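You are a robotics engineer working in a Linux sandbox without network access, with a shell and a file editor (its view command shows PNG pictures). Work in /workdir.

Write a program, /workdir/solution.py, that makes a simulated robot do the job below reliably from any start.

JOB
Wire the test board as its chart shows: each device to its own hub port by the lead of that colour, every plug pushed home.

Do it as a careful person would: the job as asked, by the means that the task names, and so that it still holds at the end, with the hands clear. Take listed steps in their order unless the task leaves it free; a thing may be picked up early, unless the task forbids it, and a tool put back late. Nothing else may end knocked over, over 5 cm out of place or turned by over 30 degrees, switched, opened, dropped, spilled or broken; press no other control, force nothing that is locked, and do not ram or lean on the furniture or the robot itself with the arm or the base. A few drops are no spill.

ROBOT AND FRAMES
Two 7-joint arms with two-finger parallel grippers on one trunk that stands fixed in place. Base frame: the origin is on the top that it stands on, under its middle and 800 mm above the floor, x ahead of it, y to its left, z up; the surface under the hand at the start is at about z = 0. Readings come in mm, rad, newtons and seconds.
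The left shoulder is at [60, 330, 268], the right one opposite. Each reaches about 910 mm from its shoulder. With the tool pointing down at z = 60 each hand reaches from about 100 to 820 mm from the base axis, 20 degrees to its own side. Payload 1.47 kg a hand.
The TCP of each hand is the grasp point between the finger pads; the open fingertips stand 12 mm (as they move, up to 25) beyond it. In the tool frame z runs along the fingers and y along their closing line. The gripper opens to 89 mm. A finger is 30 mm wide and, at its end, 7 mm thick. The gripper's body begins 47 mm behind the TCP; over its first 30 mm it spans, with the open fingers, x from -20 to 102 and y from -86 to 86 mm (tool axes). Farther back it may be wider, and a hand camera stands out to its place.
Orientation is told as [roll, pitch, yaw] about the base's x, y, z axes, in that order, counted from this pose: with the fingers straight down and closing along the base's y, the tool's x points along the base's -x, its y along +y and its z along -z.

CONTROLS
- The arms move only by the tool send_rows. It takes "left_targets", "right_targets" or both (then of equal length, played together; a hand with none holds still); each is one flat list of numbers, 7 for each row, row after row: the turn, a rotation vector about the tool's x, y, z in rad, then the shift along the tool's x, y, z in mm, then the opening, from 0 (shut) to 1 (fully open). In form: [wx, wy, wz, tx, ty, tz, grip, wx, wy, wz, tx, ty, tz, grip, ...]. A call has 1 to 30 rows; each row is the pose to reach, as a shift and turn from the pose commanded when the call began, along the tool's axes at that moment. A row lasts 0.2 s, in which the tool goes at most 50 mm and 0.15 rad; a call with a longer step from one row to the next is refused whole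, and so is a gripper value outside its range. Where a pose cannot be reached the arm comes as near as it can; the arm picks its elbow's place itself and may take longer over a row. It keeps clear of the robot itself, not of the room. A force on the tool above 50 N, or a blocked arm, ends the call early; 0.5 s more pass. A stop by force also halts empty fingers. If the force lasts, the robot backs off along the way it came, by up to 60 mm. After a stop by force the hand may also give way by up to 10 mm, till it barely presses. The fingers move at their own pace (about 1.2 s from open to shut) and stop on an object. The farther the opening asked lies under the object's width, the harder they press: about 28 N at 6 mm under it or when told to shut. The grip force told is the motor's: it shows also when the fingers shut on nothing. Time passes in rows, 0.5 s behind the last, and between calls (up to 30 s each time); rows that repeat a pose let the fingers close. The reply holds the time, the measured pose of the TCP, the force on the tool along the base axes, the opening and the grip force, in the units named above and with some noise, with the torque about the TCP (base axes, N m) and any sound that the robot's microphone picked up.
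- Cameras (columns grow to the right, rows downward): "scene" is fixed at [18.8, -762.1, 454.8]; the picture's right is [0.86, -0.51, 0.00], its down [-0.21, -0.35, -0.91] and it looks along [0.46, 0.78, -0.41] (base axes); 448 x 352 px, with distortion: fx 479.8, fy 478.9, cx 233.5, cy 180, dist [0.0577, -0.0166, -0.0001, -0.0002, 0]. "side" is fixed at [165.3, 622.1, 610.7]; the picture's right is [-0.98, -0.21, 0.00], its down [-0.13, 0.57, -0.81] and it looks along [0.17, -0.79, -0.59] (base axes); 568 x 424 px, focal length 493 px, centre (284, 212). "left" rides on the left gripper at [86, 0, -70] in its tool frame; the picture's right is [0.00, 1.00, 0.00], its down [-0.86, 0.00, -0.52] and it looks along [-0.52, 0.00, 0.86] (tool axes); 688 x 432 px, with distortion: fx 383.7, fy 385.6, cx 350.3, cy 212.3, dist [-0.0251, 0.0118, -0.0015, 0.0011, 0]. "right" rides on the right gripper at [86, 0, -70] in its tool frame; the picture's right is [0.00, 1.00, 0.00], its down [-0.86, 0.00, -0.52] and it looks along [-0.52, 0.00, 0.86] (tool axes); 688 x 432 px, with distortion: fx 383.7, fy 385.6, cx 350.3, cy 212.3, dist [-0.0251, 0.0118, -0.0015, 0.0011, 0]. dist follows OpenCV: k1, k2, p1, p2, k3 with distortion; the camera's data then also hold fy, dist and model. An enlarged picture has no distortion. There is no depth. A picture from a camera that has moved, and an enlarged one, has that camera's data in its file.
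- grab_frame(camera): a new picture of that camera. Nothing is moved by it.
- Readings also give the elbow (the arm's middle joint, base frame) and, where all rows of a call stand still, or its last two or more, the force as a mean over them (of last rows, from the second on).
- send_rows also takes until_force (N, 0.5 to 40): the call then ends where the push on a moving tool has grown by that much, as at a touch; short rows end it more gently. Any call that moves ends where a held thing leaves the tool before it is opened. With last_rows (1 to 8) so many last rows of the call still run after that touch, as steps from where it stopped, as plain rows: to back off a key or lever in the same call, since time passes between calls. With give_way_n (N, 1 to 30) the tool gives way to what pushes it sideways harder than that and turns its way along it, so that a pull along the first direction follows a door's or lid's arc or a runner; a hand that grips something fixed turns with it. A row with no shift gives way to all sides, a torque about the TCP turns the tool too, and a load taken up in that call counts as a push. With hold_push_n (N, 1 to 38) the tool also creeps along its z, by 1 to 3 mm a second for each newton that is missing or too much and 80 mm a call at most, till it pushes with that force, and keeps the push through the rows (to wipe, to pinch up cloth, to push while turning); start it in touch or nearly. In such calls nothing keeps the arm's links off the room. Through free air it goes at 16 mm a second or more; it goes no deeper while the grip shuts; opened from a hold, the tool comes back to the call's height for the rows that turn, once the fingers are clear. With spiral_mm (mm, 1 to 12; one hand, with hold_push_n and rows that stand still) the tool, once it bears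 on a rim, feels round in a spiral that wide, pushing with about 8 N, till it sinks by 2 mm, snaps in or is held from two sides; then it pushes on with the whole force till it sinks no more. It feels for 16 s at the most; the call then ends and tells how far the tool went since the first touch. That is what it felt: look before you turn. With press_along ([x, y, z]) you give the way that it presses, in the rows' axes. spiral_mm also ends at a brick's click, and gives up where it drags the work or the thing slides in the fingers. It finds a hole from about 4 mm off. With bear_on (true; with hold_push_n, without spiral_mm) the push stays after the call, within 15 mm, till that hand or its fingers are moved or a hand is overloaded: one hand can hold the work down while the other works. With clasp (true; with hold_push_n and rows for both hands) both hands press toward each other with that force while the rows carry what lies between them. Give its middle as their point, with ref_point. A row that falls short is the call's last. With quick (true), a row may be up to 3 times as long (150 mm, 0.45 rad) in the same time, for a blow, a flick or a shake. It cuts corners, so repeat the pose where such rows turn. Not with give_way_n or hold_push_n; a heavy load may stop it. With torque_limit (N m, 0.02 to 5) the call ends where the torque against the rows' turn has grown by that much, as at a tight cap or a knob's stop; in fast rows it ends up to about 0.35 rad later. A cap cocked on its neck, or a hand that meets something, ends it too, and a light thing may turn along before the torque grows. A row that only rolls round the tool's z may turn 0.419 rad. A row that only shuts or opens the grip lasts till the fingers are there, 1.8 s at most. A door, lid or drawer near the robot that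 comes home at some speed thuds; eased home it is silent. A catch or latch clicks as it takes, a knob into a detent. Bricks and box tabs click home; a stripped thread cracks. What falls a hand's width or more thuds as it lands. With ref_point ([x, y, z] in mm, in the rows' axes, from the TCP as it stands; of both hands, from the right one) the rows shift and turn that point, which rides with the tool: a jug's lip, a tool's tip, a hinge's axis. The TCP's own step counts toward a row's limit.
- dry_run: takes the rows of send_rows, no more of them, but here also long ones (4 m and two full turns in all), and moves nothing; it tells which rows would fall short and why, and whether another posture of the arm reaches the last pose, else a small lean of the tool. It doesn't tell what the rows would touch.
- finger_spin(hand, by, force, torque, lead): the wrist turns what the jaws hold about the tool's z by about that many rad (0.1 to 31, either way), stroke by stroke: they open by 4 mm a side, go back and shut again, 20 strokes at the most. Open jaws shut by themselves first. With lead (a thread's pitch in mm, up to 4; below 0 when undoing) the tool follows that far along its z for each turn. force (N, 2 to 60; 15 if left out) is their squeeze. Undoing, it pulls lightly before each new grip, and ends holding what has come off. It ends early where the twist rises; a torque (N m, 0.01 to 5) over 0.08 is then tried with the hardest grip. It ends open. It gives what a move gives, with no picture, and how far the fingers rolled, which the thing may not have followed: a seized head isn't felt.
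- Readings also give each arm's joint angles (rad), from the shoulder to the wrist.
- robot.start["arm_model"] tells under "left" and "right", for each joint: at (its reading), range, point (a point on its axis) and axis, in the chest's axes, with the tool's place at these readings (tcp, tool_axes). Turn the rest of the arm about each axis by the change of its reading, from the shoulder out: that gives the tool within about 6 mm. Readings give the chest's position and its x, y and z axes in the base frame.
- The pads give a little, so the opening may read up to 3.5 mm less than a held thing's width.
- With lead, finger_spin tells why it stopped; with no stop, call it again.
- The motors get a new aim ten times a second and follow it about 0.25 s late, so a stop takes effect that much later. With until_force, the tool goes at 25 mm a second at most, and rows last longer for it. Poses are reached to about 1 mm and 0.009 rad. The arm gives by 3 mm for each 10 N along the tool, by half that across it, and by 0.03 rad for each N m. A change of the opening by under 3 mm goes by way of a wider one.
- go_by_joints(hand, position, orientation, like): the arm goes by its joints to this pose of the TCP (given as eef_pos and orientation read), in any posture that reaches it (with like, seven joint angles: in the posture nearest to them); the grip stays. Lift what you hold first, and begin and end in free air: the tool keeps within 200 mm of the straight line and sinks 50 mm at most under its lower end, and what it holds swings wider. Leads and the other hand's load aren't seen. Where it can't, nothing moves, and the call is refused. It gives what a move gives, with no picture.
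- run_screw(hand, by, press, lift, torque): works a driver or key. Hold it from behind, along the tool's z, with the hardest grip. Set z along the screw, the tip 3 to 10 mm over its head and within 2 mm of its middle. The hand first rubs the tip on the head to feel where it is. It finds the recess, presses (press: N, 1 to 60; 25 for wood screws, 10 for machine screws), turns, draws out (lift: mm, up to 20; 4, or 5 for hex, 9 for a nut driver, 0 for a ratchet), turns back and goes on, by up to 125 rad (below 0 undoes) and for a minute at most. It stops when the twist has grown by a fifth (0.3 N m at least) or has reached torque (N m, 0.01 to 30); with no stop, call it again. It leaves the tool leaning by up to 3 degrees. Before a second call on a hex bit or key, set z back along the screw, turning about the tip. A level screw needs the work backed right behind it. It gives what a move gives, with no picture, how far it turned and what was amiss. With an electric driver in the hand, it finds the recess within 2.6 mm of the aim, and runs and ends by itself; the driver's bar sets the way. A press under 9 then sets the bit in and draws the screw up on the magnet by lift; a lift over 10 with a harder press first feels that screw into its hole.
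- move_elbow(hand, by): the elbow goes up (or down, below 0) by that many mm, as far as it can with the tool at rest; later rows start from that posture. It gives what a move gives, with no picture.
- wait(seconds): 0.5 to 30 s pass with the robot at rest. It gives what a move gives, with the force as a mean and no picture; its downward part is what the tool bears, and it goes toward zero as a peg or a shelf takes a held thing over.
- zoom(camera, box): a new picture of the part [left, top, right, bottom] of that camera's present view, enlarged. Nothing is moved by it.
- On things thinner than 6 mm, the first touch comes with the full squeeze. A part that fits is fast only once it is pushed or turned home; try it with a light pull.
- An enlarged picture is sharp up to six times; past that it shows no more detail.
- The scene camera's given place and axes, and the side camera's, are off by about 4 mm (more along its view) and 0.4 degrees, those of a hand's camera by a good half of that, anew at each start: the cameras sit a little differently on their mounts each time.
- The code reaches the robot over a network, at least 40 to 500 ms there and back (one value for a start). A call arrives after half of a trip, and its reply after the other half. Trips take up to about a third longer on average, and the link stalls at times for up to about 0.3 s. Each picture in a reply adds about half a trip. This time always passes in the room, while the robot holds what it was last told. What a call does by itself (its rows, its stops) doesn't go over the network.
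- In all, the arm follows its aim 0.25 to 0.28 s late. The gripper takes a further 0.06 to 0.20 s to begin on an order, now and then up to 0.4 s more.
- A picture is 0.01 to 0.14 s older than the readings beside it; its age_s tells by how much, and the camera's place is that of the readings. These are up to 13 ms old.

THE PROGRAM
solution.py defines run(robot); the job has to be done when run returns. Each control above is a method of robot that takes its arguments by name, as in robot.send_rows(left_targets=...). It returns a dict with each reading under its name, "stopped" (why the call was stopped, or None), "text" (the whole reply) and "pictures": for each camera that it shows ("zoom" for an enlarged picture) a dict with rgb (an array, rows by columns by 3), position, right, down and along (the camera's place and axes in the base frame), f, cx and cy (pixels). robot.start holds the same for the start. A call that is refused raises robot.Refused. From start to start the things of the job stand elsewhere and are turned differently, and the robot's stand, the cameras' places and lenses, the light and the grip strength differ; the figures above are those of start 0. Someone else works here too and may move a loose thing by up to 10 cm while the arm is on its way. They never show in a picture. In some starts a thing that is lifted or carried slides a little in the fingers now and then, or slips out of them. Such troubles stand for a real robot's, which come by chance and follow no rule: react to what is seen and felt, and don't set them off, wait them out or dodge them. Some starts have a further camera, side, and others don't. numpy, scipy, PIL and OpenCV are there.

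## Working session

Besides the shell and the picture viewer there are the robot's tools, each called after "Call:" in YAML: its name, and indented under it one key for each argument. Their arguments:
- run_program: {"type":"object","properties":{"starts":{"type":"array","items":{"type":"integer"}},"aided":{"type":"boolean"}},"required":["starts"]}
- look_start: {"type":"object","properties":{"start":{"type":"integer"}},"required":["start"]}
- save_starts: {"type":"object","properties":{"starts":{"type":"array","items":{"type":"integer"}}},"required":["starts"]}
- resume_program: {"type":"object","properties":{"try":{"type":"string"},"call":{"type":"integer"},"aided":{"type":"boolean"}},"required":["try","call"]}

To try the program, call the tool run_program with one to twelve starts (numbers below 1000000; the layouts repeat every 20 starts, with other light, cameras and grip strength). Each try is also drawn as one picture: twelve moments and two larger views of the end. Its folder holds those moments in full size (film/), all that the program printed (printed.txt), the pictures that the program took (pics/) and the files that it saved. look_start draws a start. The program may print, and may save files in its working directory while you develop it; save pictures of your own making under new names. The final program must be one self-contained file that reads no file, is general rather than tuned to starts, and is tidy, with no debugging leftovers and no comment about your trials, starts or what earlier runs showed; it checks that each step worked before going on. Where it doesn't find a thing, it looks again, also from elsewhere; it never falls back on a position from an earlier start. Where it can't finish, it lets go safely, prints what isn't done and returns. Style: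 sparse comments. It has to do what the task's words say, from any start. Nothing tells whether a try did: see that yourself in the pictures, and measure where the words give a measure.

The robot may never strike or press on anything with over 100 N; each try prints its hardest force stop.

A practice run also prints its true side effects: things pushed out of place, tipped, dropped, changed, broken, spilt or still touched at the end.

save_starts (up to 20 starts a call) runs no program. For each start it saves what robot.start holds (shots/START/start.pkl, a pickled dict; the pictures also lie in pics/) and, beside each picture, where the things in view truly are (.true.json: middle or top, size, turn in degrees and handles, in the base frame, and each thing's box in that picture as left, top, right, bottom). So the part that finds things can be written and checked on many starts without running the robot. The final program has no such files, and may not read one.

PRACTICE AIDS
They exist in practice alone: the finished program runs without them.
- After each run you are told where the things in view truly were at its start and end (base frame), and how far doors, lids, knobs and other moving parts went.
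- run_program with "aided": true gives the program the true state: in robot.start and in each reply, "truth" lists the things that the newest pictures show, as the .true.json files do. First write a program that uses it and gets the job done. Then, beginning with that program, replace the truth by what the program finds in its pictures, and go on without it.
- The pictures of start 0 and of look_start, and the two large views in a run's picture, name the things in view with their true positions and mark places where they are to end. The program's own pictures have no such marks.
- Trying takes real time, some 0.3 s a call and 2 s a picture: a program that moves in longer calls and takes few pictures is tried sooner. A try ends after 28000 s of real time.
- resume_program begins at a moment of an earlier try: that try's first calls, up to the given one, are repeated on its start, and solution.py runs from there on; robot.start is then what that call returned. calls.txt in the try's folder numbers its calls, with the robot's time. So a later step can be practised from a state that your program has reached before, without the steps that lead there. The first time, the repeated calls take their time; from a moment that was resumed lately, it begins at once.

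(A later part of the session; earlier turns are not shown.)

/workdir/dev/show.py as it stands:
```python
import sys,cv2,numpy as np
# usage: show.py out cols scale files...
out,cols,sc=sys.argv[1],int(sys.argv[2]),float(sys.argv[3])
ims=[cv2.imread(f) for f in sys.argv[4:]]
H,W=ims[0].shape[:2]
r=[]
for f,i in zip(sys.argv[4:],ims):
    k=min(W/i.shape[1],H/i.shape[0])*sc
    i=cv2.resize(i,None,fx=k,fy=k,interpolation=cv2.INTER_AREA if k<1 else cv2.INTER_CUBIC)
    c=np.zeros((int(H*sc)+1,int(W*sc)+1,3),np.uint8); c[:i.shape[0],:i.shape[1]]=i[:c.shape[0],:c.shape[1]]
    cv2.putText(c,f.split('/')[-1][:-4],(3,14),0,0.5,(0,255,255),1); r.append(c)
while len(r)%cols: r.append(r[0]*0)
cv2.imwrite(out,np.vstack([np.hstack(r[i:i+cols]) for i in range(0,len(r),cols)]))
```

Call:
run_program:
  starts: [1,3,5,9,13,14,16,17]

```text
start 1: the program ran to its end; ended at 32 s after 163 calls; force stops 0; side effects: none; picture: runs/005_start1/film.png
truly, at the start (base frame, mm): green lead middle [272.0, 147.0, 3.0]; green plug middle [395.0, 191.0, 7.0], turned -84.0 degrees; green plug middle [401.0, 127.0, 7.0], turned -84.0 degrees; red lead middle [224.0, -32.0, 3.0]; red plug middle [331.0, 43.0, 7.0], turned -69.0 degrees; red plug middle [354.0, -16.0, 7.0], turned -69.0 degrees; blue lead middle [216.0, -133.0, 3.0]; blue plug middle [345.0, -114.0, 7.0], turned -96.0 degrees; blue plug middle [339.0, -178.0, 7.0], turned -96.0 degrees; yellow lead middle [221.0, -325.0, 3.0]; yellow plug middle [329.0, -251.0, 7.0], turned -69.0 degrees; yellow plug middle [351.0, -311.0, 7.0], turned -69.0 degrees; blue chip capsule middle [162.0, 215.0, 6.0], turned 180.0 degrees; brass ballast ring middle [172.0, 265.0, 6.0], turned 180.0 degrees
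truly, at the end (base frame, mm): green lead middle [272.0, 147.0, 3.0]; green plug middle [395.0, 191.0, 7.0], turned -84.0 degrees; green plug middle [401.0, 127.0, 7.0], turned -84.0 degrees; red lead middle [224.0, -32.0, 3.0]; red plug middle [331.0, 43.0, 7.0], turned -69.0 degrees; red plug middle [354.0, -16.0, 7.0], turned -69.0 degrees; blue lead middle [216.0, -133.0, 3.0]; blue plug middle [345.0, -114.0, 7.0], turned -96.0 degrees; blue plug middle [339.0, -178.0, 7.0], turned -96.0 degrees; yellow lead middle [221.0, -325.0, 3.0]; yellow plug middle [329.0, -251.0, 7.0], turned -69.0 degrees; yellow plug middle [351.0, -311.0, 7.0], turned -69.0 degrees; carrier leaflet middle [449.0, 520.0, 133.0], turned -90.0 degrees; red funnel insert middle [230.0, 445.0, 14.0], turned 180.0 degrees; numbered carrier body middle [168.0, 442.0, 15.0], turned -160.0 degrees; ribbed carrier foot middle [197.0, 510.0, 9.0], turned 180.0 degrees
 reaches the last pose) 
DRY 400 -340 -150 every row is in reach 
DRY 400 -340 -90 every row is in reach 
DRY 400 -340 -45 every row is in reach 
DRY 400 -340 0 every row is in reach 
DRY 400 -340 20 every row is in reach 
DRY 400 -340 40 every row is in reach 
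DRY 400 -340 60 right hand would fall short: row 2, 3 (row 2: joint 2, 7 at its end (1 is at the shoulder); short by 0.0 mm and 0.105 rad; another posture of the arm reaches the last pose) 
DRY 400 -340 90 right hand would fall short: row 2, 3 (row 2: joint 2, 7 at its end (1 is at the shoulder); short by 1.0 mm and 0.628 rad; another posture of the arm reaches the last pose) 
DRY 400 -260 -150 every row is in reach 
DRY 400 -260 -90 every row is in reach 
DRY 400 -260 -45 every row is in reach 
DRY 400 -260 0 every row is in reach 
DRY 400 -260 20 every row is in reach 
DRY 400 -260 40 every row is in reach 
DRY 400 -260 60 every row is in reach 
DRY 400 -260 90 right hand would fall short: row 2, 3 (row 2: joint 2, 7 at its end (1 is at the shoulder); short by 1.0 mm and 0.401 rad; another posture of the arm reaches the last pose) 
DRY 400 -150 -150 every row is in reach 
DRY 400 -150 -90 every row is in reach 
DRY 400 -150 -45 every row is in reach 
DRY 400 -150 0 every row is in reach 
DRY 400 -150 20 every row is in reach 
DRY 400 -150 40 every row is in reach 
DRY 400 -150 60 every row is in reach 
DRY 400 -150 90 right hand would fall short: row 2, 3 (row 2: joint 2, 7 at its end (1 is at the shoulder); short by 2.0 mm and 0.157 rad; another posture of the arm reaches the last pose) 
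DRY 400 0 -150 every row is in reach 
DRY 400 0 -90 every row is in reach 
DRY 400 0 -45 every row is in reach 
DRY 400 0 0 every row is in reach ['stopped', 'every row is in reach']
DRY 400 0 20 every row is in reach 
DRY 400 0 40 every row is in reach 
DRY 400 0 60 every row is in reach 
DRY 400 0 90 right hand would fall short: row 3 (row 3: joint 7 at its end (1 is at the shoulder); short by 100.0 mm and 0.0 rad; another posture of the arm reaches the last pose) 
DRY 400 200 -150 every row is in reach 
DRY 400 200 -90 every row is in reach 
DRY 400 200 -45 every row is in reach 
DRY 400 200 0 every row is in reach 
DRY 400 200 20 every row is in reach 
DRY 400 200 40 every row is in reach 
DRY 400 200 60 every row is in reach 
DRY 400 200 90 right hand would fall short: row 2, 3 (row 2: joint 7 at its end (1 is at the shoulder); short by 1.0 mm and 0.07 rad; another posture of the arm reaches the last pose)

start 3: the program ran to its end; ended at 19 s after 19 calls; force stops 0; side effects: none; picture: runs/005_start3/film.png
truly, at the start (base frame, mm): green lead middle [137.0, 50.0, 4.0]; green plug middle [261.0, 84.0, 8.0], turned -90.0 degrees; green plug middle [265.0, 20.0, 7.0], turned -89.0 degrees; red lead middle [266.0, 71.0, 3.0]; red plug middle [391.0, 110.0, 7.0], turned -87.0 degrees; red plug middle [395.0, 46.0, 7.0], turned -87.0 degrees; blue lead middle [222.0, -174.0, 3.0]; blue plug middle [306.0, -74.0, 7.0], turned -54.0 degrees; blue plug middle [344.0, -126.0, 7.0], turned -54.0 degrees; yellow lead middle [187.0, -310.0, 3.0]; yellow plug middle [282.0, -220.0, 7.0], turned -60.0 degrees; yellow plug middle [313.0, -276.0, 7.0], turned -60.0 degrees; blue chip capsule middle [162.0, 215.0, 6.0], turned 180.0 degrees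; brass ballast ring middle [172.0, 265.0, 6.0], turned 180.0 degrees
truly, at the end (base frame, mm): green lead middle [137.0, 50.0, 4.0]; green plug middle [261.0, 84.0, 8.0], turned -90.0 degrees; green plug middle [265.0, 20.0, 7.0], turned -89.0 degrees; red lead middle [266.0, 71.0, 3.0]; red plug middle [391.0, 110.0, 7.0], turned -87.0 degrees; red plug middle [395.0, 46.0, 7.0], turned -87.0 degrees; blue lead middle [222.0, -174.0, 3.0]; blue plug middle [306.0, -74.0, 7.0], turned -54.0 degrees; blue plug middle [344.0, -126.0, 7.0], turned -54.0 degrees; yellow lead middle [187.0, -310.0, 3.0]; yellow plug middle [282.0, -220.0, 7.0], turned -60.0 degrees; yellow plug middle [313.0, -276.0, 7.0], turned -60.0 degrees; carrier leaflet middle [449.0, 520.0, 133.0], turned -90.0 degrees; red funnel insert middle [230.0, 445.0, 14.0], turned 180.0 degrees; numbered carrier body middle [168.0, 442.0, 15.0], turned -160.0 degrees; ribbed carrier foot middle [197.0, 510.0, 9.0], turned 180.0 degrees
[300. 420. 420.] err [0.1 0.7 1.4] [-5. -2. -0.] F [-0.1, 0.2, -0.3] w 88.8 t 2.1 
[279. -80. 280.] err [-0.1 -0.4  0.3] [ 2. -3. -2.] F [-0.2, 0.5, 0.6] w 89.0 t 3.8 
[1.398, -0.656, -0.339, 2.463, -0.424, 1.234, -1.897] [52.9, -471.6, 528.1]
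[309.8 -80.  385.3] err [0.4 0.1 0.3] [1. 3. 3.] F [0.3, 0.3, -0.8] w 89.0 t 5.5 
[1.285, -0.763, -0.038, 2.466, -0.846, 1.251, -1.689] [12.6, -488.4, 516.6]
[348.3 -60.  176.2] err [ 0.6 -0.1 -0.4] [ 0. -4.  0.] F [0.0, 0.5, -0.5] w 89.0 t 7.3 
[1.267, -0.372, -0.379, 2.637, -0.819, 0.709, -1.649] [59.7, -395.5, 557.0]
[363.7  34.3 169.6] err [-1.   0.8  0.5] [ 1. -2. -3.] F [0.4, -0.1, 0.9] w 89.0 t 9.0 
[1.319, 0.108, -0.246, 2.142, -0.572, 0.998, -1.187] [94.9, -255.8, 554.4]
[386.  100.  214.5] err [-1.5  0.2 -0.4] [ 0. -2.  4.] F [0.7, 0.4, 0.4] w 89.0 t 10.9 
[1.161, 0.178, -0.201, 1.897, -0.115, 0.981, -2.121] [109.1, -239.6, 549.9]
[270.  90. 330.] err [-0.5 -1.4 -1.4] [ 5. -4.  5.] F [-0.4, -0.4, -0.2] w 89.0 t 12.4 
[ 270. -170.  330.] err [ 0.  -1.1 -1.4] [4. 0. 4.] F [-0.1, -0.2, -0.8] w 89.0 t 15.1 
[ 386.  -200.   214.5] err [1.  1.5 2.3] [2. 4. 3.] F [0.3, -0.6, 0.3] w 89.0 t 16.6 
[0.857, -0.545, -0.405, 2.573, -0.34, 0.962, -2.473] [2.3, -425.2, 548.0]
[ 367.6 -162.5  167.3] err [0.7 0.  0.8] [-4. -3. -1.] F [-0.4, 0.5, 0.5] w 89.0 t 19.1 
[0.813, -0.656, -0.426, 2.937, -0.651, 0.398, -2.637] [-21.5, -448.0, 527.7]

start 5: the program ran to its end; ended at 19 s after 19 calls; force stops 0; side effects: none; picture: runs/005_start5/film.png
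truly, at the start (base frame, mm): green lead middle [273.0, 91.0, 4.0]; green plug middle [369.0, 180.0, 7.0], turned -63.0 degrees; green plug middle [399.0, 123.0, 7.0], turned -61.0 degrees; red lead middle [261.0, 51.0, 4.0]; red plug middle [391.0, 64.0, 8.0], turned -100.0 degrees; red plug middle [381.0, 0.0, 7.0], turned -97.0 degrees; blue lead middle [227.0, -78.0, 3.0]; blue plug middle [357.0, -93.0, 7.0], turned -111.0 degrees; blue plug middle [334.0, -153.0, 7.0], turned -111.0 degrees; yellow lead middle [188.0, -228.0, 3.0]; yellow plug middle [317.0, -212.0, 7.0], turned -97.0 degrees; yellow plug middle [309.0, -276.0, 7.0], turned -97.0 degrees; blue chip capsule middle [162.0, 215.0, 6.0], turned 180.0 degrees
truly, at the end (base frame, mm): green lead middle [273.0, 91.0, 4.0]; green plug middle [369.0, 180.0, 7.0], turned -63.0 degrees; green plug middle [399.0, 123.0, 7.0], turned -61.0 degrees; red lead middle [261.0, 51.0, 4.0]; red plug middle [391.0, 64.0, 8.0], turned -100.0 degrees; red plug middle [381.0, 0.0, 7.0], turned -97.0 degrees; blue lead middle [227.0, -78.0, 3.0]; blue plug middle [357.0, -93.0, 7.0], turned -111.0 degrees; blue plug middle [334.0, -153.0, 7.0], turned -111.0 degrees; yellow lead middle [188.0, -228.0, 3.0]; yellow plug middle [317.0, -212.0, 7.0], turned -97.0 degrees; yellow plug middle [309.0, -276.0, 7.0], turned -97.0 degrees; carrier leaflet middle [449.0, 520.0, 133.0], turned -90.0 degrees; red funnel insert middle [230.0, 445.0, 14.0], turned 180.0 degrees; numbered carrier body middle [168.0, 442.0, 15.0], turned -160.0 degrees; ribbed carrier foot middle [197.0, 510.0, 9.0], turned 180.0 degrees
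[300. 420. 420.] err [ 0.9 -1.4 -0.2] [0. 0. 0.] F [-0.2, 1.0, 0.2] w 88.8 t 3.0 
[279. -80. 280.] err [-1.   0.5  0.2] [-5.  2.  1.] F [-0.5, 0.6, 0.5] w 88.8 t 4.4 
[1.133, -0.613, -0.133, 2.468, -0.279, 1.187, -2.03] [9.6, -444.7, 538.2]
[309.8 -80.  385.3] err [-0.5 -1.   1. ] [ 1. -1.  1.] F [0.4, 0.1, 0.2] w 88.8 t 6.2 
[1.0, -0.785, 0.147, 2.489, -0.698, 1.122, -1.808] [-40.9, -467.3, 514.0]
[348.3 -60.  176.2] err [-0.   0.2 -1. ] [-2. -3. -4.] F [-0.1, 0.9, 0.2] w 88.8 t 8.0 
[0.948, -0.346, -0.068, 2.651, -0.674, 0.639, -1.747] [35.4, -371.0, 561.6]
[363.7  34.3 169.6] err [-1.3  0.3  0.4] [-0. -0. -3.] F [-0.3, 0.6, 0.2] w 88.8 t 9.9 
[0.979, 0.103, 0.105, 2.14, -0.609, 1.018, -1.162] [100.0, -260.0, 553.6]
[386.  100.  214.5] err [-0.3  0.6  0.5] [ 4. -3.  7.] F [0.1, -0.1, 0.3] w 88.8 t 11.8 
[0.841, 0.176, 0.138, 1.894, -0.187, 0.986, -2.073] [121.8, -249.0, 545.5]
[270.  90. 330.] err [ 1.2  0.  -2.1] [ 7. -7.  3.] F [0.2, 0.4, -0.2] w 88.8 t 13.3 
[ 270. -170.  330.] err [ 2.3 -0.7  0.6] [ 2.  2. -1.] F [-0.2, 0.3, -0.9] w 88.8 t 15.4 
[ 386.  -200.   214.5] err [ 2.  -1.5  1.8] [ 0. 11. -2.] F [0.4, -0.1, 0.6] w 88.8 t 17.0 
[0.564, -0.501, -0.148, 2.576, -0.166, 0.932, -2.621] [-15.7, -388.6, 549.2]
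[ 367.6 -162.5  167.3] err [-0.2  0.5  1.2] [-2. -1.  5.] F [0.2, 0.9, 0.7] w 88.8 t 18.8 
[0.66, -0.637, -0.225, 2.958, -0.389, 0.351, -2.82] [-38.1, -422.5, 534.2]

start 9: the program ran to its end; ended at 22 s after 19 calls; force stops 0; side effects: none; picture: runs/005_start9/film.png
truly, at the start (base frame, mm): green lead middle [133.0, 43.0, 3.0]; green plug middle [260.0, 74.0, 7.0], turned -91.0 degrees; green plug middle [259.0, 10.0, 7.0], turned -92.0 degrees; red lead middle [253.0, -12.0, 3.0]; red plug middle [367.0, 51.0, 7.0], turned -76.0 degrees; red plug middle [384.0, -11.0, 7.0], turned -75.0 degrees; blue lead middle [209.0, -154.0, 3.0]; blue plug middle [328.0, -100.0, 7.0], turned -80.0 degrees; blue plug middle [339.0, -163.0, 7.0], turned -80.0 degrees; yellow lead middle [278.0, -202.0, 3.0]; yellow plug middle [407.0, -170.0, 7.0], turned -124.0 degrees; yellow plug middle [371.0, -223.0, 7.0], turned -124.0 degrees; blue chip capsule middle [162.0, 215.0, 6.0], turned 180.0 degrees; brass ballast ring middle [172.0, 265.0, 6.0], turned 180.0 degrees
truly, at the end (base frame, mm): green lead middle [133.0, 43.0, 3.0]; green plug middle [260.0, 74.0, 7.0], turned -91.0 degrees; green plug middle [259.0, 10.0, 7.0], turned -92.0 degrees; red lead middle [253.0, -12.0, 3.0]; red plug middle [367.0, 51.0, 7.0], turned -76.0 degrees; red plug middle [384.0, -11.0, 7.0], turned -75.0 degrees; blue lead middle [209.0, -154.0, 3.0]; blue plug middle [328.0, -100.0, 7.0], turned -80.0 degrees; blue plug middle [339.0, -163.0, 7.0], turned -80.0 degrees; yellow lead middle [278.0, -202.0, 3.0]; yellow plug middle [407.0, -170.0, 7.0], turned -124.0 degrees; yellow plug middle [371.0, -223.0, 7.0], turned -124.0 degrees; carrier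 leaflet middle [449.0, 520.0, 133.0], turned -90.0 degrees; red funnel insert middle [230.0, 445.0, 14.0], turned 180.0 degrees; numbered carrier body middle [168.0, 442.0, 15.0], turned -160.0 degrees; ribbed carrier foot middle [197.0, 510.0, 9.0], turned 180.0 degrees
[300. 420. 420.] err [ 0.4 -2.2  1.1] [0. 0. 0.] F [-0.1, -0.7, 0.1] w 88.6 t 3.0 
[279. -80. 280.] err [-1.2 -0.6 -2.6] [-4.  2. -3.] F [-0.2, 0.3, 0.0] w 88.7 t 5.0 
[1.276, -0.632, -0.246, 2.473, -0.356, 1.206, -1.957] [36.8, -457.5, 536.5]
[309.8 -80.  385.3] err [ 0.3  0.5 -2.8] [-0.  0.  2.] F [0.0, 0.7, -0.4] w 88.7 t 6.8 
[1.14, -0.764, 0.056, 2.484, -0.778, 1.18, -1.738] [-10.1, -476.3, 513.7]
[348.3 -60.  176.2] err [-0.4 -2.  -2.6] [ 4. -1. -2.] F [-0.2, 0.4, 0.2] w 88.7 t 8.9 
[1.122, -0.36, -0.244, 2.653, -0.756, 0.668, -1.693] [47.9, -387.1, 560.2]
[363.7  34.3 169.6] err [ 1.2  1.1 -0.2] [ 2.  0. -4.] F [0.4, 0.3, 0.9] w 88.7 t 10.7 
[1.164, 0.11, -0.091, 2.136, -0.588, 1.005, -1.176] [98.3, -252.6, 556.5]
[386.  100.  214.5] err [-0.3 -0.6  0.6] [ 2. -0. -2.] F [0.3, 0.3, -0.1] w 88.7 t 12.5 
[1.016, 0.175, -0.049, 1.894, -0.147, 0.988, -2.098] [115.1, -244.0, 549.4]
[270.  90. 330.] err [ 2.  -0.9  3. ] [ 2. -7. -1.] F [0.0, 0.0, 0.3] w 88.7 t 14.1 
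[ 270. -170.  330.] err [-2.3  1.5  4.8] [-0. -4. -2.] F [-0.5, -0.4, 0.6] w 88.7 t 16.9 
[ 386.  -200.   214.5] err [-2.5  1.3  0. ] [2. 5. 4.] F [0.0, 0.7, -0.5] w 88.7 t 18.7 
[0.717, -0.529, -0.276, 2.59, -0.257, 0.939, -2.539] [-12.5, -408.1, 546.8]
[ 367.6 -162.5  167.3] err [ 0.9 -0.6 -0.2] [ 3. -2.  2.] F [-0.6, -0.6, -0.6] w 88.7 t 21.3 
[0.721, -0.637, -0.318, 2.953, -0.499, 0.354, -2.751] [-32.6, -430.9, 532.7]

start 13: the program ran to its end; ended at 20 s after 19 calls; force stops 0; side effects: none; picture: runs/005_start13/film.png
truly, at the start (base frame, mm): green lead middle [163.0, 73.0, 3.0]; green plug middle [280.0, 132.0, 7.0], turned -77.0 degrees; green plug middle [294.0, 69.0, 7.0], turned -77.0 degrees; red lead middle [297.0, 97.0, 6.0]; red plug middle [426.0, 87.0, 7.0], turned -109.0 degrees; red plug middle [405.0, 26.0, 7.0], turned -109.0 degrees; blue lead middle [204.0, -109.0, 4.0]; blue plug middle [345.0, -67.0, 7.0], turned -81.0 degrees; blue plug middle [311.0, -133.0, 7.0], turned -73.0 degrees; yellow lead middle [238.0, -194.0, 4.0]; yellow plug middle [351.0, -200.0, 7.0], turned -118.0 degrees; yellow plug middle [363.0, -267.0, 7.0], turned -112.0 degrees; blue chip capsule middle [162.0, 265.0, 6.0], turned 180.0 degrees; brass ballast ring middle [172.0, 315.0, 6.0], turned 180.0 degrees
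truly, at the end (base frame, mm): green lead middle [163.0, 73.0, 3.0]; green plug middle [280.0, 132.0, 7.0], turned -77.0 degrees; green plug middle [294.0, 69.0, 7.0], turned -77.0 degrees; red lead middle [297.0, 97.0, 6.0]; red plug middle [426.0, 87.0, 7.0], turned -109.0 degrees; red plug middle [405.0, 26.0, 7.0], turned -109.0 degrees; blue lead middle [204.0, -109.0, 4.0]; blue plug middle [345.0, -67.0, 7.0], turned -81.0 degrees; blue plug middle [311.0, -133.0, 7.0], turned -73.0 degrees; yellow lead middle [238.0, -194.0, 4.0]; yellow plug middle [351.0, -200.0, 7.0], turned -118.0 degrees; yellow plug middle [363.0, -267.0, 7.0], turned -112.0 degrees; carrier leaflet middle [449.0, 570.0, 133.0], turned -90.0 degrees; red funnel insert middle [230.0, 495.0, 14.0], turned 180.0 degrees; numbered carrier body middle [168.0, 492.0, 15.0], turned -160.0 degrees; brass ballast ring middle [172.0, 315.0, 6.0], turned 180.0 degrees
[300. 420. 420.] err [ 0.9 -0.1 -0.5] [-3. -2. -0.] F [-0.6, 0.8, -1.2] w 88.8 t 2.0 
[279. -80. 280.] err [-0.4  0.5  0.4] [-2.  0. -3.] F [0.3, -0.1, 0.2] w 88.9 t 3.6 
[1.422, -0.653, -0.356, 2.456, -0.431, 1.243, -1.885] [56.5, -468.3, 533.2]
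[309.8 -80.  385.3] err [0.5 0.4 0.1] [ 5. -1. -2.] F [0.1, -0.4, 0.3] w 88.9 t 5.4 
[1.286, -0.761, -0.037, 2.466, -0.85, 1.253, -1.679] [14.7, -489.8, 514.9]
[348.3 -60.  176.2] err [ 1.  -0.7 -0.7] [-4. -1. -5.] F [-0.4, 0.3, 0.6] w 88.9 t 7.1 
[1.302, -0.374, -0.412, 2.632, -0.829, 0.723, -1.641] [63.2, -395.5, 557.5]
[363.7  34.3 169.6] err [ 0.  -1.4 -0.5] [-5.  0.  2.] F [0.4, 0.1, 0.1] w 88.9 t 9.6 
[1.353, 0.106, -0.283, 2.147, -0.571, 0.995, -1.197] [89.9, -254.9, 554.8]
[386.  100.  214.5] err [ 1.3 -0.8  0.7] [ 0.  2. -2.] F [0.3, 0.1, -0.8] w 88.9 t 11.4 
[1.189, 0.183, -0.237, 1.888, -0.101, 0.988, -2.131] [112.0, -238.7, 547.3]
[270.  90. 330.] err [ 0.9  0.1 -1.4] [ 2. -0. -1.] F [0.0, 0.3, 0.5] w 88.9 t 13.7 
[ 270. -170.  330.] err [ 0.7 -0.5  0.4] [ 2. -0. -1.] F [-0.6, 1.1, -0.3] w 88.9 t 16.4 
[ 386.  -200.   214.5] err [ 2.   0.2 -1. ] [ 0. 10. -2.] F [0.1, -0.2, 0.4] w 88.9 t 17.9 
[0.874, -0.538, -0.428, 2.571, -0.349, 0.96, -2.468] [6.3, -427.5, 541.5]
[ 367.6 -162.5  167.3] err [ 1.1  0.9 -0.4] [-2.  0. -5.] F [0.0, 0.1, 0.4] w 88.9 t 19.7 
[0.845, -0.653, -0.461, 2.93, -0.693, 0.403, -2.601] [-16.5, -452.6, 531.5]

start 14: the program ran to its end; ended at 22 s after 19 calls; force stops 0; side effects: none; picture: runs/005_start14/film.png
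truly, at the start (base frame, mm): green lead middle [169.0, -29.0, 3.0]; green plug middle [288.0, 25.0, 7.0], turned -80.0 degrees; green plug middle [299.0, -38.0, 7.0], turned -80.0 degrees; red lead middle [269.0, -93.0, 3.0]; red plug middle [404.0, -88.0, 7.0], turned -115.0 degrees; red plug middle [377.0, -146.0, 7.0], turned -115.0 degrees; blue lead middle [197.0, -257.0, 4.0]; blue plug middle [309.0, -200.0, 7.0], turned -80.0 degrees; blue plug middle [335.0, -273.0, 7.0], turned -83.0 degrees; yellow lead middle [210.0, -301.0, 4.0]; yellow plug middle [335.0, -340.0, 7.0], turned -123.0 degrees; yellow plug middle [301.0, -394.0, 7.0], turned -119.0 degrees; blue chip capsule middle [162.0, 115.0, 6.0], turned -180.0 degrees
truly, at the end (base frame, mm): green lead middle [169.0, -29.0, 3.0]; green plug middle [288.0, 25.0, 7.0], turned -80.0 degrees; green plug middle [299.0, -38.0, 7.0], turned -80.0 degrees; red lead middle [269.0, -93.0, 3.0]; red plug middle [404.0, -88.0, 7.0], turned -115.0 degrees; red plug middle [377.0, -146.0, 7.0], turned -115.0 degrees; blue lead middle [197.0, -257.0, 4.0]; blue plug middle [309.0, -200.0, 7.0], turned -80.0 degrees; blue plug middle [335.0, -273.0, 7.0], turned -83.0 degrees; yellow lead middle [210.0, -301.0, 4.0]; yellow plug middle [335.0, -340.0, 7.0], turned -123.0 degrees; yellow plug middle [301.0, -394.0, 7.0], turned -119.0 degrees; carrier leaflet middle [449.0, 420.0, 133.0], turned -90.0 degrees; red funnel insert middle [230.0, 345.0, 14.0], turned 180.0 degrees; ribbed carrier foot middle [197.0, 410.0, 9.0], turned -180.0 degrees; numbered carrier body middle [168.0, 342.0, 15.0], turned -160.0 degrees
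[300. 420. 420.] err [-0.8  1.   2.6] [0. 0. 0.] F [0.6, 1.1, 0.2] w 88.9 t 3.5 
[279. -80. 280.] err [  4.7 -27.4   3.9] [ 0. 16. -4.] F [0.5, -0.2, 0.2] w 88.8 t 6.2 
[-0.625, -1.421, 0.81, 2.417, 0.883, 1.719, 3.06] [-146.6, -134.6, 349.2]
[309.8 -80.  385.3] err [  6.4 -27.6   4.9] [-1. 13. -5.] F [-0.3, 0.2, 0.3] w 88.8 t 8.3 
[-0.609, -1.733, 0.677, 2.478, 0.958, 1.41, 3.058] [-160.6, -134.3, 261.3]
[348.3 -60.  176.2] err [-10.9 -33.2  84.6] [  -2. -123.   -1.] F [-0.3, 0.7, 0.3] w 88.8 t 10.2 
[-0.59, -1.761, 0.976, 2.597, 1.189, 1.447, 3.061] [-161.5, -131.7, 241.0]
[363.7  34.3 169.6] err [ -26.2 -127.7   91.4] [-26. -89. 535.] F [-0.4, -0.5, -0.8] w 88.8 t 11.5 
[-0.59, -1.761, 0.974, 2.597, 1.189, 1.447, 3.061] [-159.7, -129.5, 243.2]
[386.  100.  214.5] err [ -48.5 -193.4   46.5] [  -2. -431.   -1.] F [0.4, -0.9, 1.0] w 88.8 t 12.8 
[-0.59, -1.761, 0.974, 2.597, 1.189, 1.447, 3.061] [-159.7, -129.5, 243.2]
[270.  90. 330.] err [ -84.3 -193.1  -12.1] [  -2. -443.   -1.] F [0.0, 0.1, 0.5] w 88.8 t 14.6 
[ 270. -170.  330.] err [ -85.8 -194.8  -14.2] [   9. -431.   -3.] F [0.0, 0.1, -0.2] w 88.8 t 16.9 
[ 386.  -200.   214.5] err [ -48.  -193.4   47.2] [   3. -422.   -5.] F [0.5, -0.5, -1.8] w 88.8 t 18.8 
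[-0.702, -1.276, 0.286, 2.948, 0.677, 1.018, 2.365] [-130.8, -144.7, 399.4]
[ 367.6 -162.5  167.3] err [ -27.7 -209.7   64.8] [  15. -305. -180.] F [0.0, -1.0, -0.3] w 88.8 t 21.7 
[0.183, -1.689, -0.838, 3.163, -0.867, 0.902, 3.053] [-223.1, -422.8, 269.3]

start 16: the program ran to its end; ended at 22 s after 19 calls; force stops 0; side effects: none; picture: runs/005_start16/film.png
truly, at the start (base frame, mm): green lead middle [153.0, 46.0, 4.0]; green plug middle [277.0, 87.0, 7.0], turned -86.0 degrees; green plug middle [282.0, 22.0, 7.0], turned -86.0 degrees; red lead middle [284.0, 88.0, 3.0]; red plug middle [414.0, 74.0, 7.0], turned -110.0 degrees; red plug middle [392.0, 14.0, 7.0], turned -110.0 degrees; blue lead middle [225.0, -97.0, 3.0]; blue plug middle [355.0, -111.0, 7.0], turned -111.0 degrees; blue plug middle [332.0, -171.0, 7.0], turned -111.0 degrees; yellow lead middle [174.0, -302.0, 3.0]; yellow plug middle [300.0, -268.0, 7.0], turned -89.0 degrees; yellow plug middle [301.0, -332.0, 7.0], turned -89.0 degrees
truly, at the end (base frame, mm): green lead middle [153.0, 46.0, 4.0]; green plug middle [277.0, 87.0, 7.0], turned -86.0 degrees; green plug middle [282.0, 22.0, 7.0], turned -86.0 degrees; red lead middle [284.0, 88.0, 3.0]; red plug middle [414.0, 74.0, 7.0], turned -110.0 degrees; red plug middle [392.0, 14.0, 7.0], turned -110.0 degrees; blue lead middle [225.0, -97.0, 3.0]; blue plug middle [355.0, -111.0, 7.0], turned -111.0 degrees; blue plug middle [332.0, -171.0, 7.0], turned -111.0 degrees; yellow lead middle [174.0, -302.0, 3.0]; yellow plug middle [300.0, -268.0, 7.0], turned -89.0 degrees; yellow plug middle [301.0, -332.0, 7.0], turned -89.0 degrees; carrier leaflet middle [449.0, 470.0, 133.0], turned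 -90.0 degrees
[300. 420. 420.] err [ 0.7 -0.4  0.4] [ 0.  0. -2.] F [0.0, -0.6, 0.3] w 88.9 t 3.5 
[279. -80. 280.] err [  8.6 -26.3  -0.1] [ 0. 18. -2.] F [-0.7, -0.5, -0.4] w 88.7 t 6.1 
[-0.621, -1.407, 0.827, 2.421, 0.888, 1.696, 3.063] [-145.1, -134.5, 351.1]
[309.8 -80.  385.3] err [ 10.7 -26.5   1.6] [ 3. 18. -1.] F [0.9, -0.1, -0.4] w 88.7 t 8.4 
[-0.604, -1.719, 0.693, 2.484, 0.967, 1.393, 3.06] [-162.4, -135.4, 266.4]
[348.3 -60.  176.2] err [ -7.3 -35.   91. ] [   0. -141.    2.] F [0.0, -0.2, 0.6] w 88.7 t 10.2 
[-0.585, -1.74, 0.969, 2.597, 1.176, 1.415, 3.056] [-157.4, -130.6, 249.5]
[363.7  34.3 169.6] err [ -22.4 -129.7   98.1] [ -29. -105.  536.] F [0.5, 0.0, 0.2] w 88.7 t 11.7 
[-0.586, -1.738, 0.967, 2.595, 1.175, 1.415, 3.058] [-158.9, -130.6, 247.4]
[386.  100.  214.5] err [ -44.7 -195.4   53.2] [   0. -447.    0.] F [-0.7, 0.3, 0.1] w 88.7 t 13.1 
[-0.586, -1.738, 0.967, 2.595, 1.175, 1.415, 3.058] [-158.9, -130.6, 247.4]
[270.  90. 330.] err [ -84.8 -194.9   -7.8] [   2. -452.   -0.] F [-1.3, 0.1, 0.1] w 88.7 t 15.1 
[ 270. -170.  330.] err [ -84.  -194.4   -8.9] [   4. -445.   -2.] F [0.3, 0.2, 0.2] w 88.7 t 17.7 
[ 386.  -200.   214.5] err [ -45.6 -195.5   53.4] [   2. -440.   -4.] F [-0.1, -0.1, 0.1] w 88.7 t 19.7 
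[-0.7, -1.271, 0.274, 2.939, 0.675, 1.007, 2.36] [-134.8, -149.0, 401.5]
[ 367.6 -162.5  167.3] err [ -24.9 -213.6   74.5] [  13. -295. -224.] F [0.1, 0.1, 0.3] w 88.7 t 21.5 
[-0.527, -1.408, 0.197, 3.135, 0.785, 0.859, 2.103] [-178.2, -181.6, 368.1]

start 17: the program ran to its end; ended at 22 s after 19 calls; force stops 0; side effects: none; picture: runs/005_start17/film.png
truly, at the start (base frame, mm): green lead middle [144.0, 66.0, 3.0]; green plug middle [257.0, 130.0, 7.0], turned -75.0 degrees; green plug middle [274.0, 68.0, 7.0], turned -75.0 degrees; red lead middle [291.0, 31.0, 3.0]; red plug middle [407.0, 97.0, 7.0], turned -79.0 degrees; red plug middle [419.0, 34.0, 7.0], turned -79.0 degrees; blue lead middle [263.0, -222.0, 3.0]; blue plug middle [346.0, -122.0, 7.0], turned -56.0 degrees; blue plug middle [384.0, -174.0, 7.0], turned -55.0 degrees; yellow lead middle [153.0, -195.0, 4.0]; yellow plug middle [267.0, -132.0, 7.0], turned -76.0 degrees; yellow plug middle [284.0, -200.0, 7.0], turned -78.0 degrees; blue chip capsule middle [162.0, 215.0, 6.0], turned 180.0 degrees; brass ballast ring middle [172.0, 265.0, 6.0], turned 180.0 degrees
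truly, at the end (base frame, mm): green lead middle [144.0, 66.0, 3.0]; green plug middle [257.0, 130.0, 7.0], turned -75.0 degrees; green plug middle [274.0, 68.0, 7.0], turned -75.0 degrees; red lead middle [291.0, 31.0, 3.0]; red plug middle [407.0, 97.0, 7.0], turned -79.0 degrees; red plug middle [419.0, 34.0, 7.0], turned -79.0 degrees; blue lead middle [263.0, -222.0, 3.0]; blue plug middle [346.0, -122.0, 7.0], turned -56.0 degrees; blue plug middle [384.0, -174.0, 7.0], turned -55.0 degrees; yellow lead middle [153.0, -195.0, 4.0]; yellow plug middle [267.0, -132.0, 7.0], turned -76.0 degrees; yellow plug middle [284.0, -200.0, 7.0], turned -78.0 degrees; carrier leaflet middle [449.0, 520.0, 133.0], turned -90.0 degrees; red funnel insert middle [230.0, 445.0, 14.0], turned 180.0 degrees; numbered carrier body middle [168.0, 442.0, 15.0], turned -160.0 degrees; ribbed carrier foot middle [197.0, 510.0, 9.0], turned 180.0 degrees
[300. 420. 420.] err [ 1.8  0.4 -0.1] [-2.  0.  0.] F [0.3, 0.8, -0.8] w 88.5 t 2.4 
[279. -80. 280.] err [-1.   1.  -0.2] [-2.  0.  2.] F [0.3, 0.1, 0.3] w 89.1 t 5.2 
[1.225, -0.623, -0.204, 2.468, -0.328, 1.197, -1.984] [26.3, -455.3, 538.3]
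[309.8 -80.  385.3] err [ 0.4 -1.2 -1.5] [-0.  2.  4.] F [0.2, -0.2, 0.4] w 89.1 t 7.9 
[1.091, -0.775, 0.084, 2.487, -0.75, 1.161, -1.766] [-22.3, -473.8, 511.5]
[348.3 -60.  176.2] err [ 0.7 -0.3 -0.9] [-4.  3. -4.] F [1.1, -0.5, -0.1] w 89.1 t 9.8 
[1.044, -0.347, -0.162, 2.644, -0.71, 0.661, -1.724] [41.3, -378.9, 561.2]
[363.7  34.3 169.6] err [-1.1 -0.8 -0.2] [ 0. -3. -2.] F [-0.1, -0.7, 0.0] w 89.1 t 11.7 
[1.079, 0.101, 0.0, 2.147, -0.602, 1.009, -1.166] [98.4, -255.2, 551.9]
[386.  100.  214.5] err [-0.9  0.3 -0.5] [-2. -0.  3.] F [-0.3, -0.8, 0.0] w 89.1 t 13.8 
[0.937, 0.178, 0.037, 1.89, -0.166, 0.991, -2.086] [119.6, -242.6, 545.3]
[270.  90. 330.] err [-1.5 -0.1  0.8] [-2. -5.  3.] F [0.4, -0.1, -0.6] w 89.1 t 15.5 
[ 270. -170.  330.] err [-1.2  0.5 -0.1] [-4. -0.  3.] F [-0.5, 0.7, 0.1] w 89.1 t 18.4 
[ 386.  -200.   214.5] err [-0.5  0.7  0.5] [2. 4. 2.] F [-0.1, -0.2, 0.0] w 89.1 t 20.2 
[0.665, -0.518, -0.232, 2.587, -0.225, 0.932, -2.567] [-10.7, -403.1, 548.9]
[ 367.6 -162.5  167.3] err [ 1.7  1.1 -0.3] [-0.  0. -3.] F [0.0, 0.1, -0.9] w 89.1 t 22.1 
[0.688, -0.623, -0.267, 2.951, -0.442, 0.346, -2.779] [-33.7, -423.9, 536.9]
```

```bash
cd /workdir; ls runs; D=$(ls -d runs/*_start1); grep -v DRY $D/printed.txt | cut -c1-200; grep DRY $D/printed.txt | sed -n '1,12p;36p' | cut -c1-500; python3 dev/show.py v/a.png 3 .8 $(ls $D/pics/*.png | grep -v 000_)
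```

```text
002_start0
003_start0
004_start0
005_start1
005_start13
005_start14
005_start16
005_start17
005_start3
005_start5
005_start9
[300. 420. 420.] err [-0.3 -0.3 -2.4] [-5. -2. -2.] F [0.7, -0.8, 0.0] w 88.9 t 2.3 
[279. -80. 280.] err [-1.7 -1.1  0. ] [-2. -2.  2.] F [0.1, 0.3, 0.2] w 88.8 t 3.7 
[1.134, -0.625, -0.133, 2.477, -0.283, 1.185, -2.026] [12.8, -451.3, 535.1]
[309.8 -80.  385.3] err [-2.4 -0.6  1.5] [-0.  4.  4.] F [-0.6, 0.8, 0.1] w 88.8 t 5.4 
[1.005, -0.784, 0.147, 2.484, -0.693, 1.133, -1.81] [-37.4, -467.0, 514.6]
[348.3 -60.  176.2] err [-1.1  0.8 -0.3] [-2. -2. -3.] F [-0.2, -0.6, 0.0] w 88.8 t 7.3 
[0.951, -0.351, -0.068, 2.651, -0.672, 0.642, -1.747] [32.1, -372.3, 558.2]
[363.7  34.3 169.6] err [-0.7  0.8 -0.3] [ 2. -2.  2.] F [0.0, 0.4, 0.2] w 88.8 t 9.9 
[0.981, 0.105, 0.103, 2.142, -0.613, 1.012, -1.161] [102.8, -257.3, 553.2]
[386.  100.  214.5] err [-0.8  0.9  0.7] [-3. -2.  4.] F [-0.5, 0.2, -0.2] w 88.8 t 11.8 
[0.845, 0.18, 0.136, 1.885, -0.188, 0.998, -2.07] [127.0, -247.4, 550.0]
[270.  90. 330.] err [-1.9 -1.1 -0.4] [ 2. -2.  0.] F [-1.7, -1.2, 0.1] w 88.8 t 13.4 
[ 270. -170.  330.] err [-0.9  0.6  3. ] [-0.  2.  2.] F [0.9, 0.6, -0.2] w 88.8 t 16.1 
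[ 386.  -200.   214.5] err [1.7 1.5 0.9] [-1.  9.  4.] F [0.5, -0.2, 0.2] w 88.8 t 17.6 
[0.576, -0.497, -0.148, 2.576, -0.171, 0.929, -2.613] [-14.0, -385.3, 551.0]
[ 367.6 -162.5  167.3] err [0.2 0.2 0.3] [-0. -3.  1.] F [0.7, 0.1, -0.1] w 88.8 t 19.4 
[0.656, -0.634, -0.229, 2.962, -0.391, 0.342, -2.819] [-35.8, -418.7, 537.5]
DRY 260 -420 -150 every row is in reach 
DRY 260 -420 -90 every row is in reach 
DRY 260 -420 -45 every row is in reach 
DRY 260 -420 0 every row is in reach 
DRY 260 -420 20 every row is in reach 
DRY 260 -420 40 right hand would fall short: row 2, 3 (row 2: joint 2, 7 at its end (1 is at the shoulder); short by 1.0 mm and 0.07 rad; another posture of the arm reaches the last pose) 
DRY 260 -420 60 right hand would fall short: row 2, 3 (row 2: joint 2, 7 at its end (1 is at the shoulder); short by 2.0 mm and 0.419 rad; another posture of the arm reaches the last pose) 
DRY 260 -420 90 right hand would fall short: row 1, 2, 3 (row 1: joint 2, 7 at its end (1 is at the shoulder); short by 41.0 mm and 0.087 rad; another posture of the arm reaches the last pose) 
DRY 260 -340 -150 every row is in reach 
DRY 260 -340 -90 every row is in reach 
DRY 260 -340 -45 every row is in reach 
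DRY 260 -340 0 every row is in reach 
DRY 260 0 0 every row is in reach ['stopped', 'every row is in reach']
```

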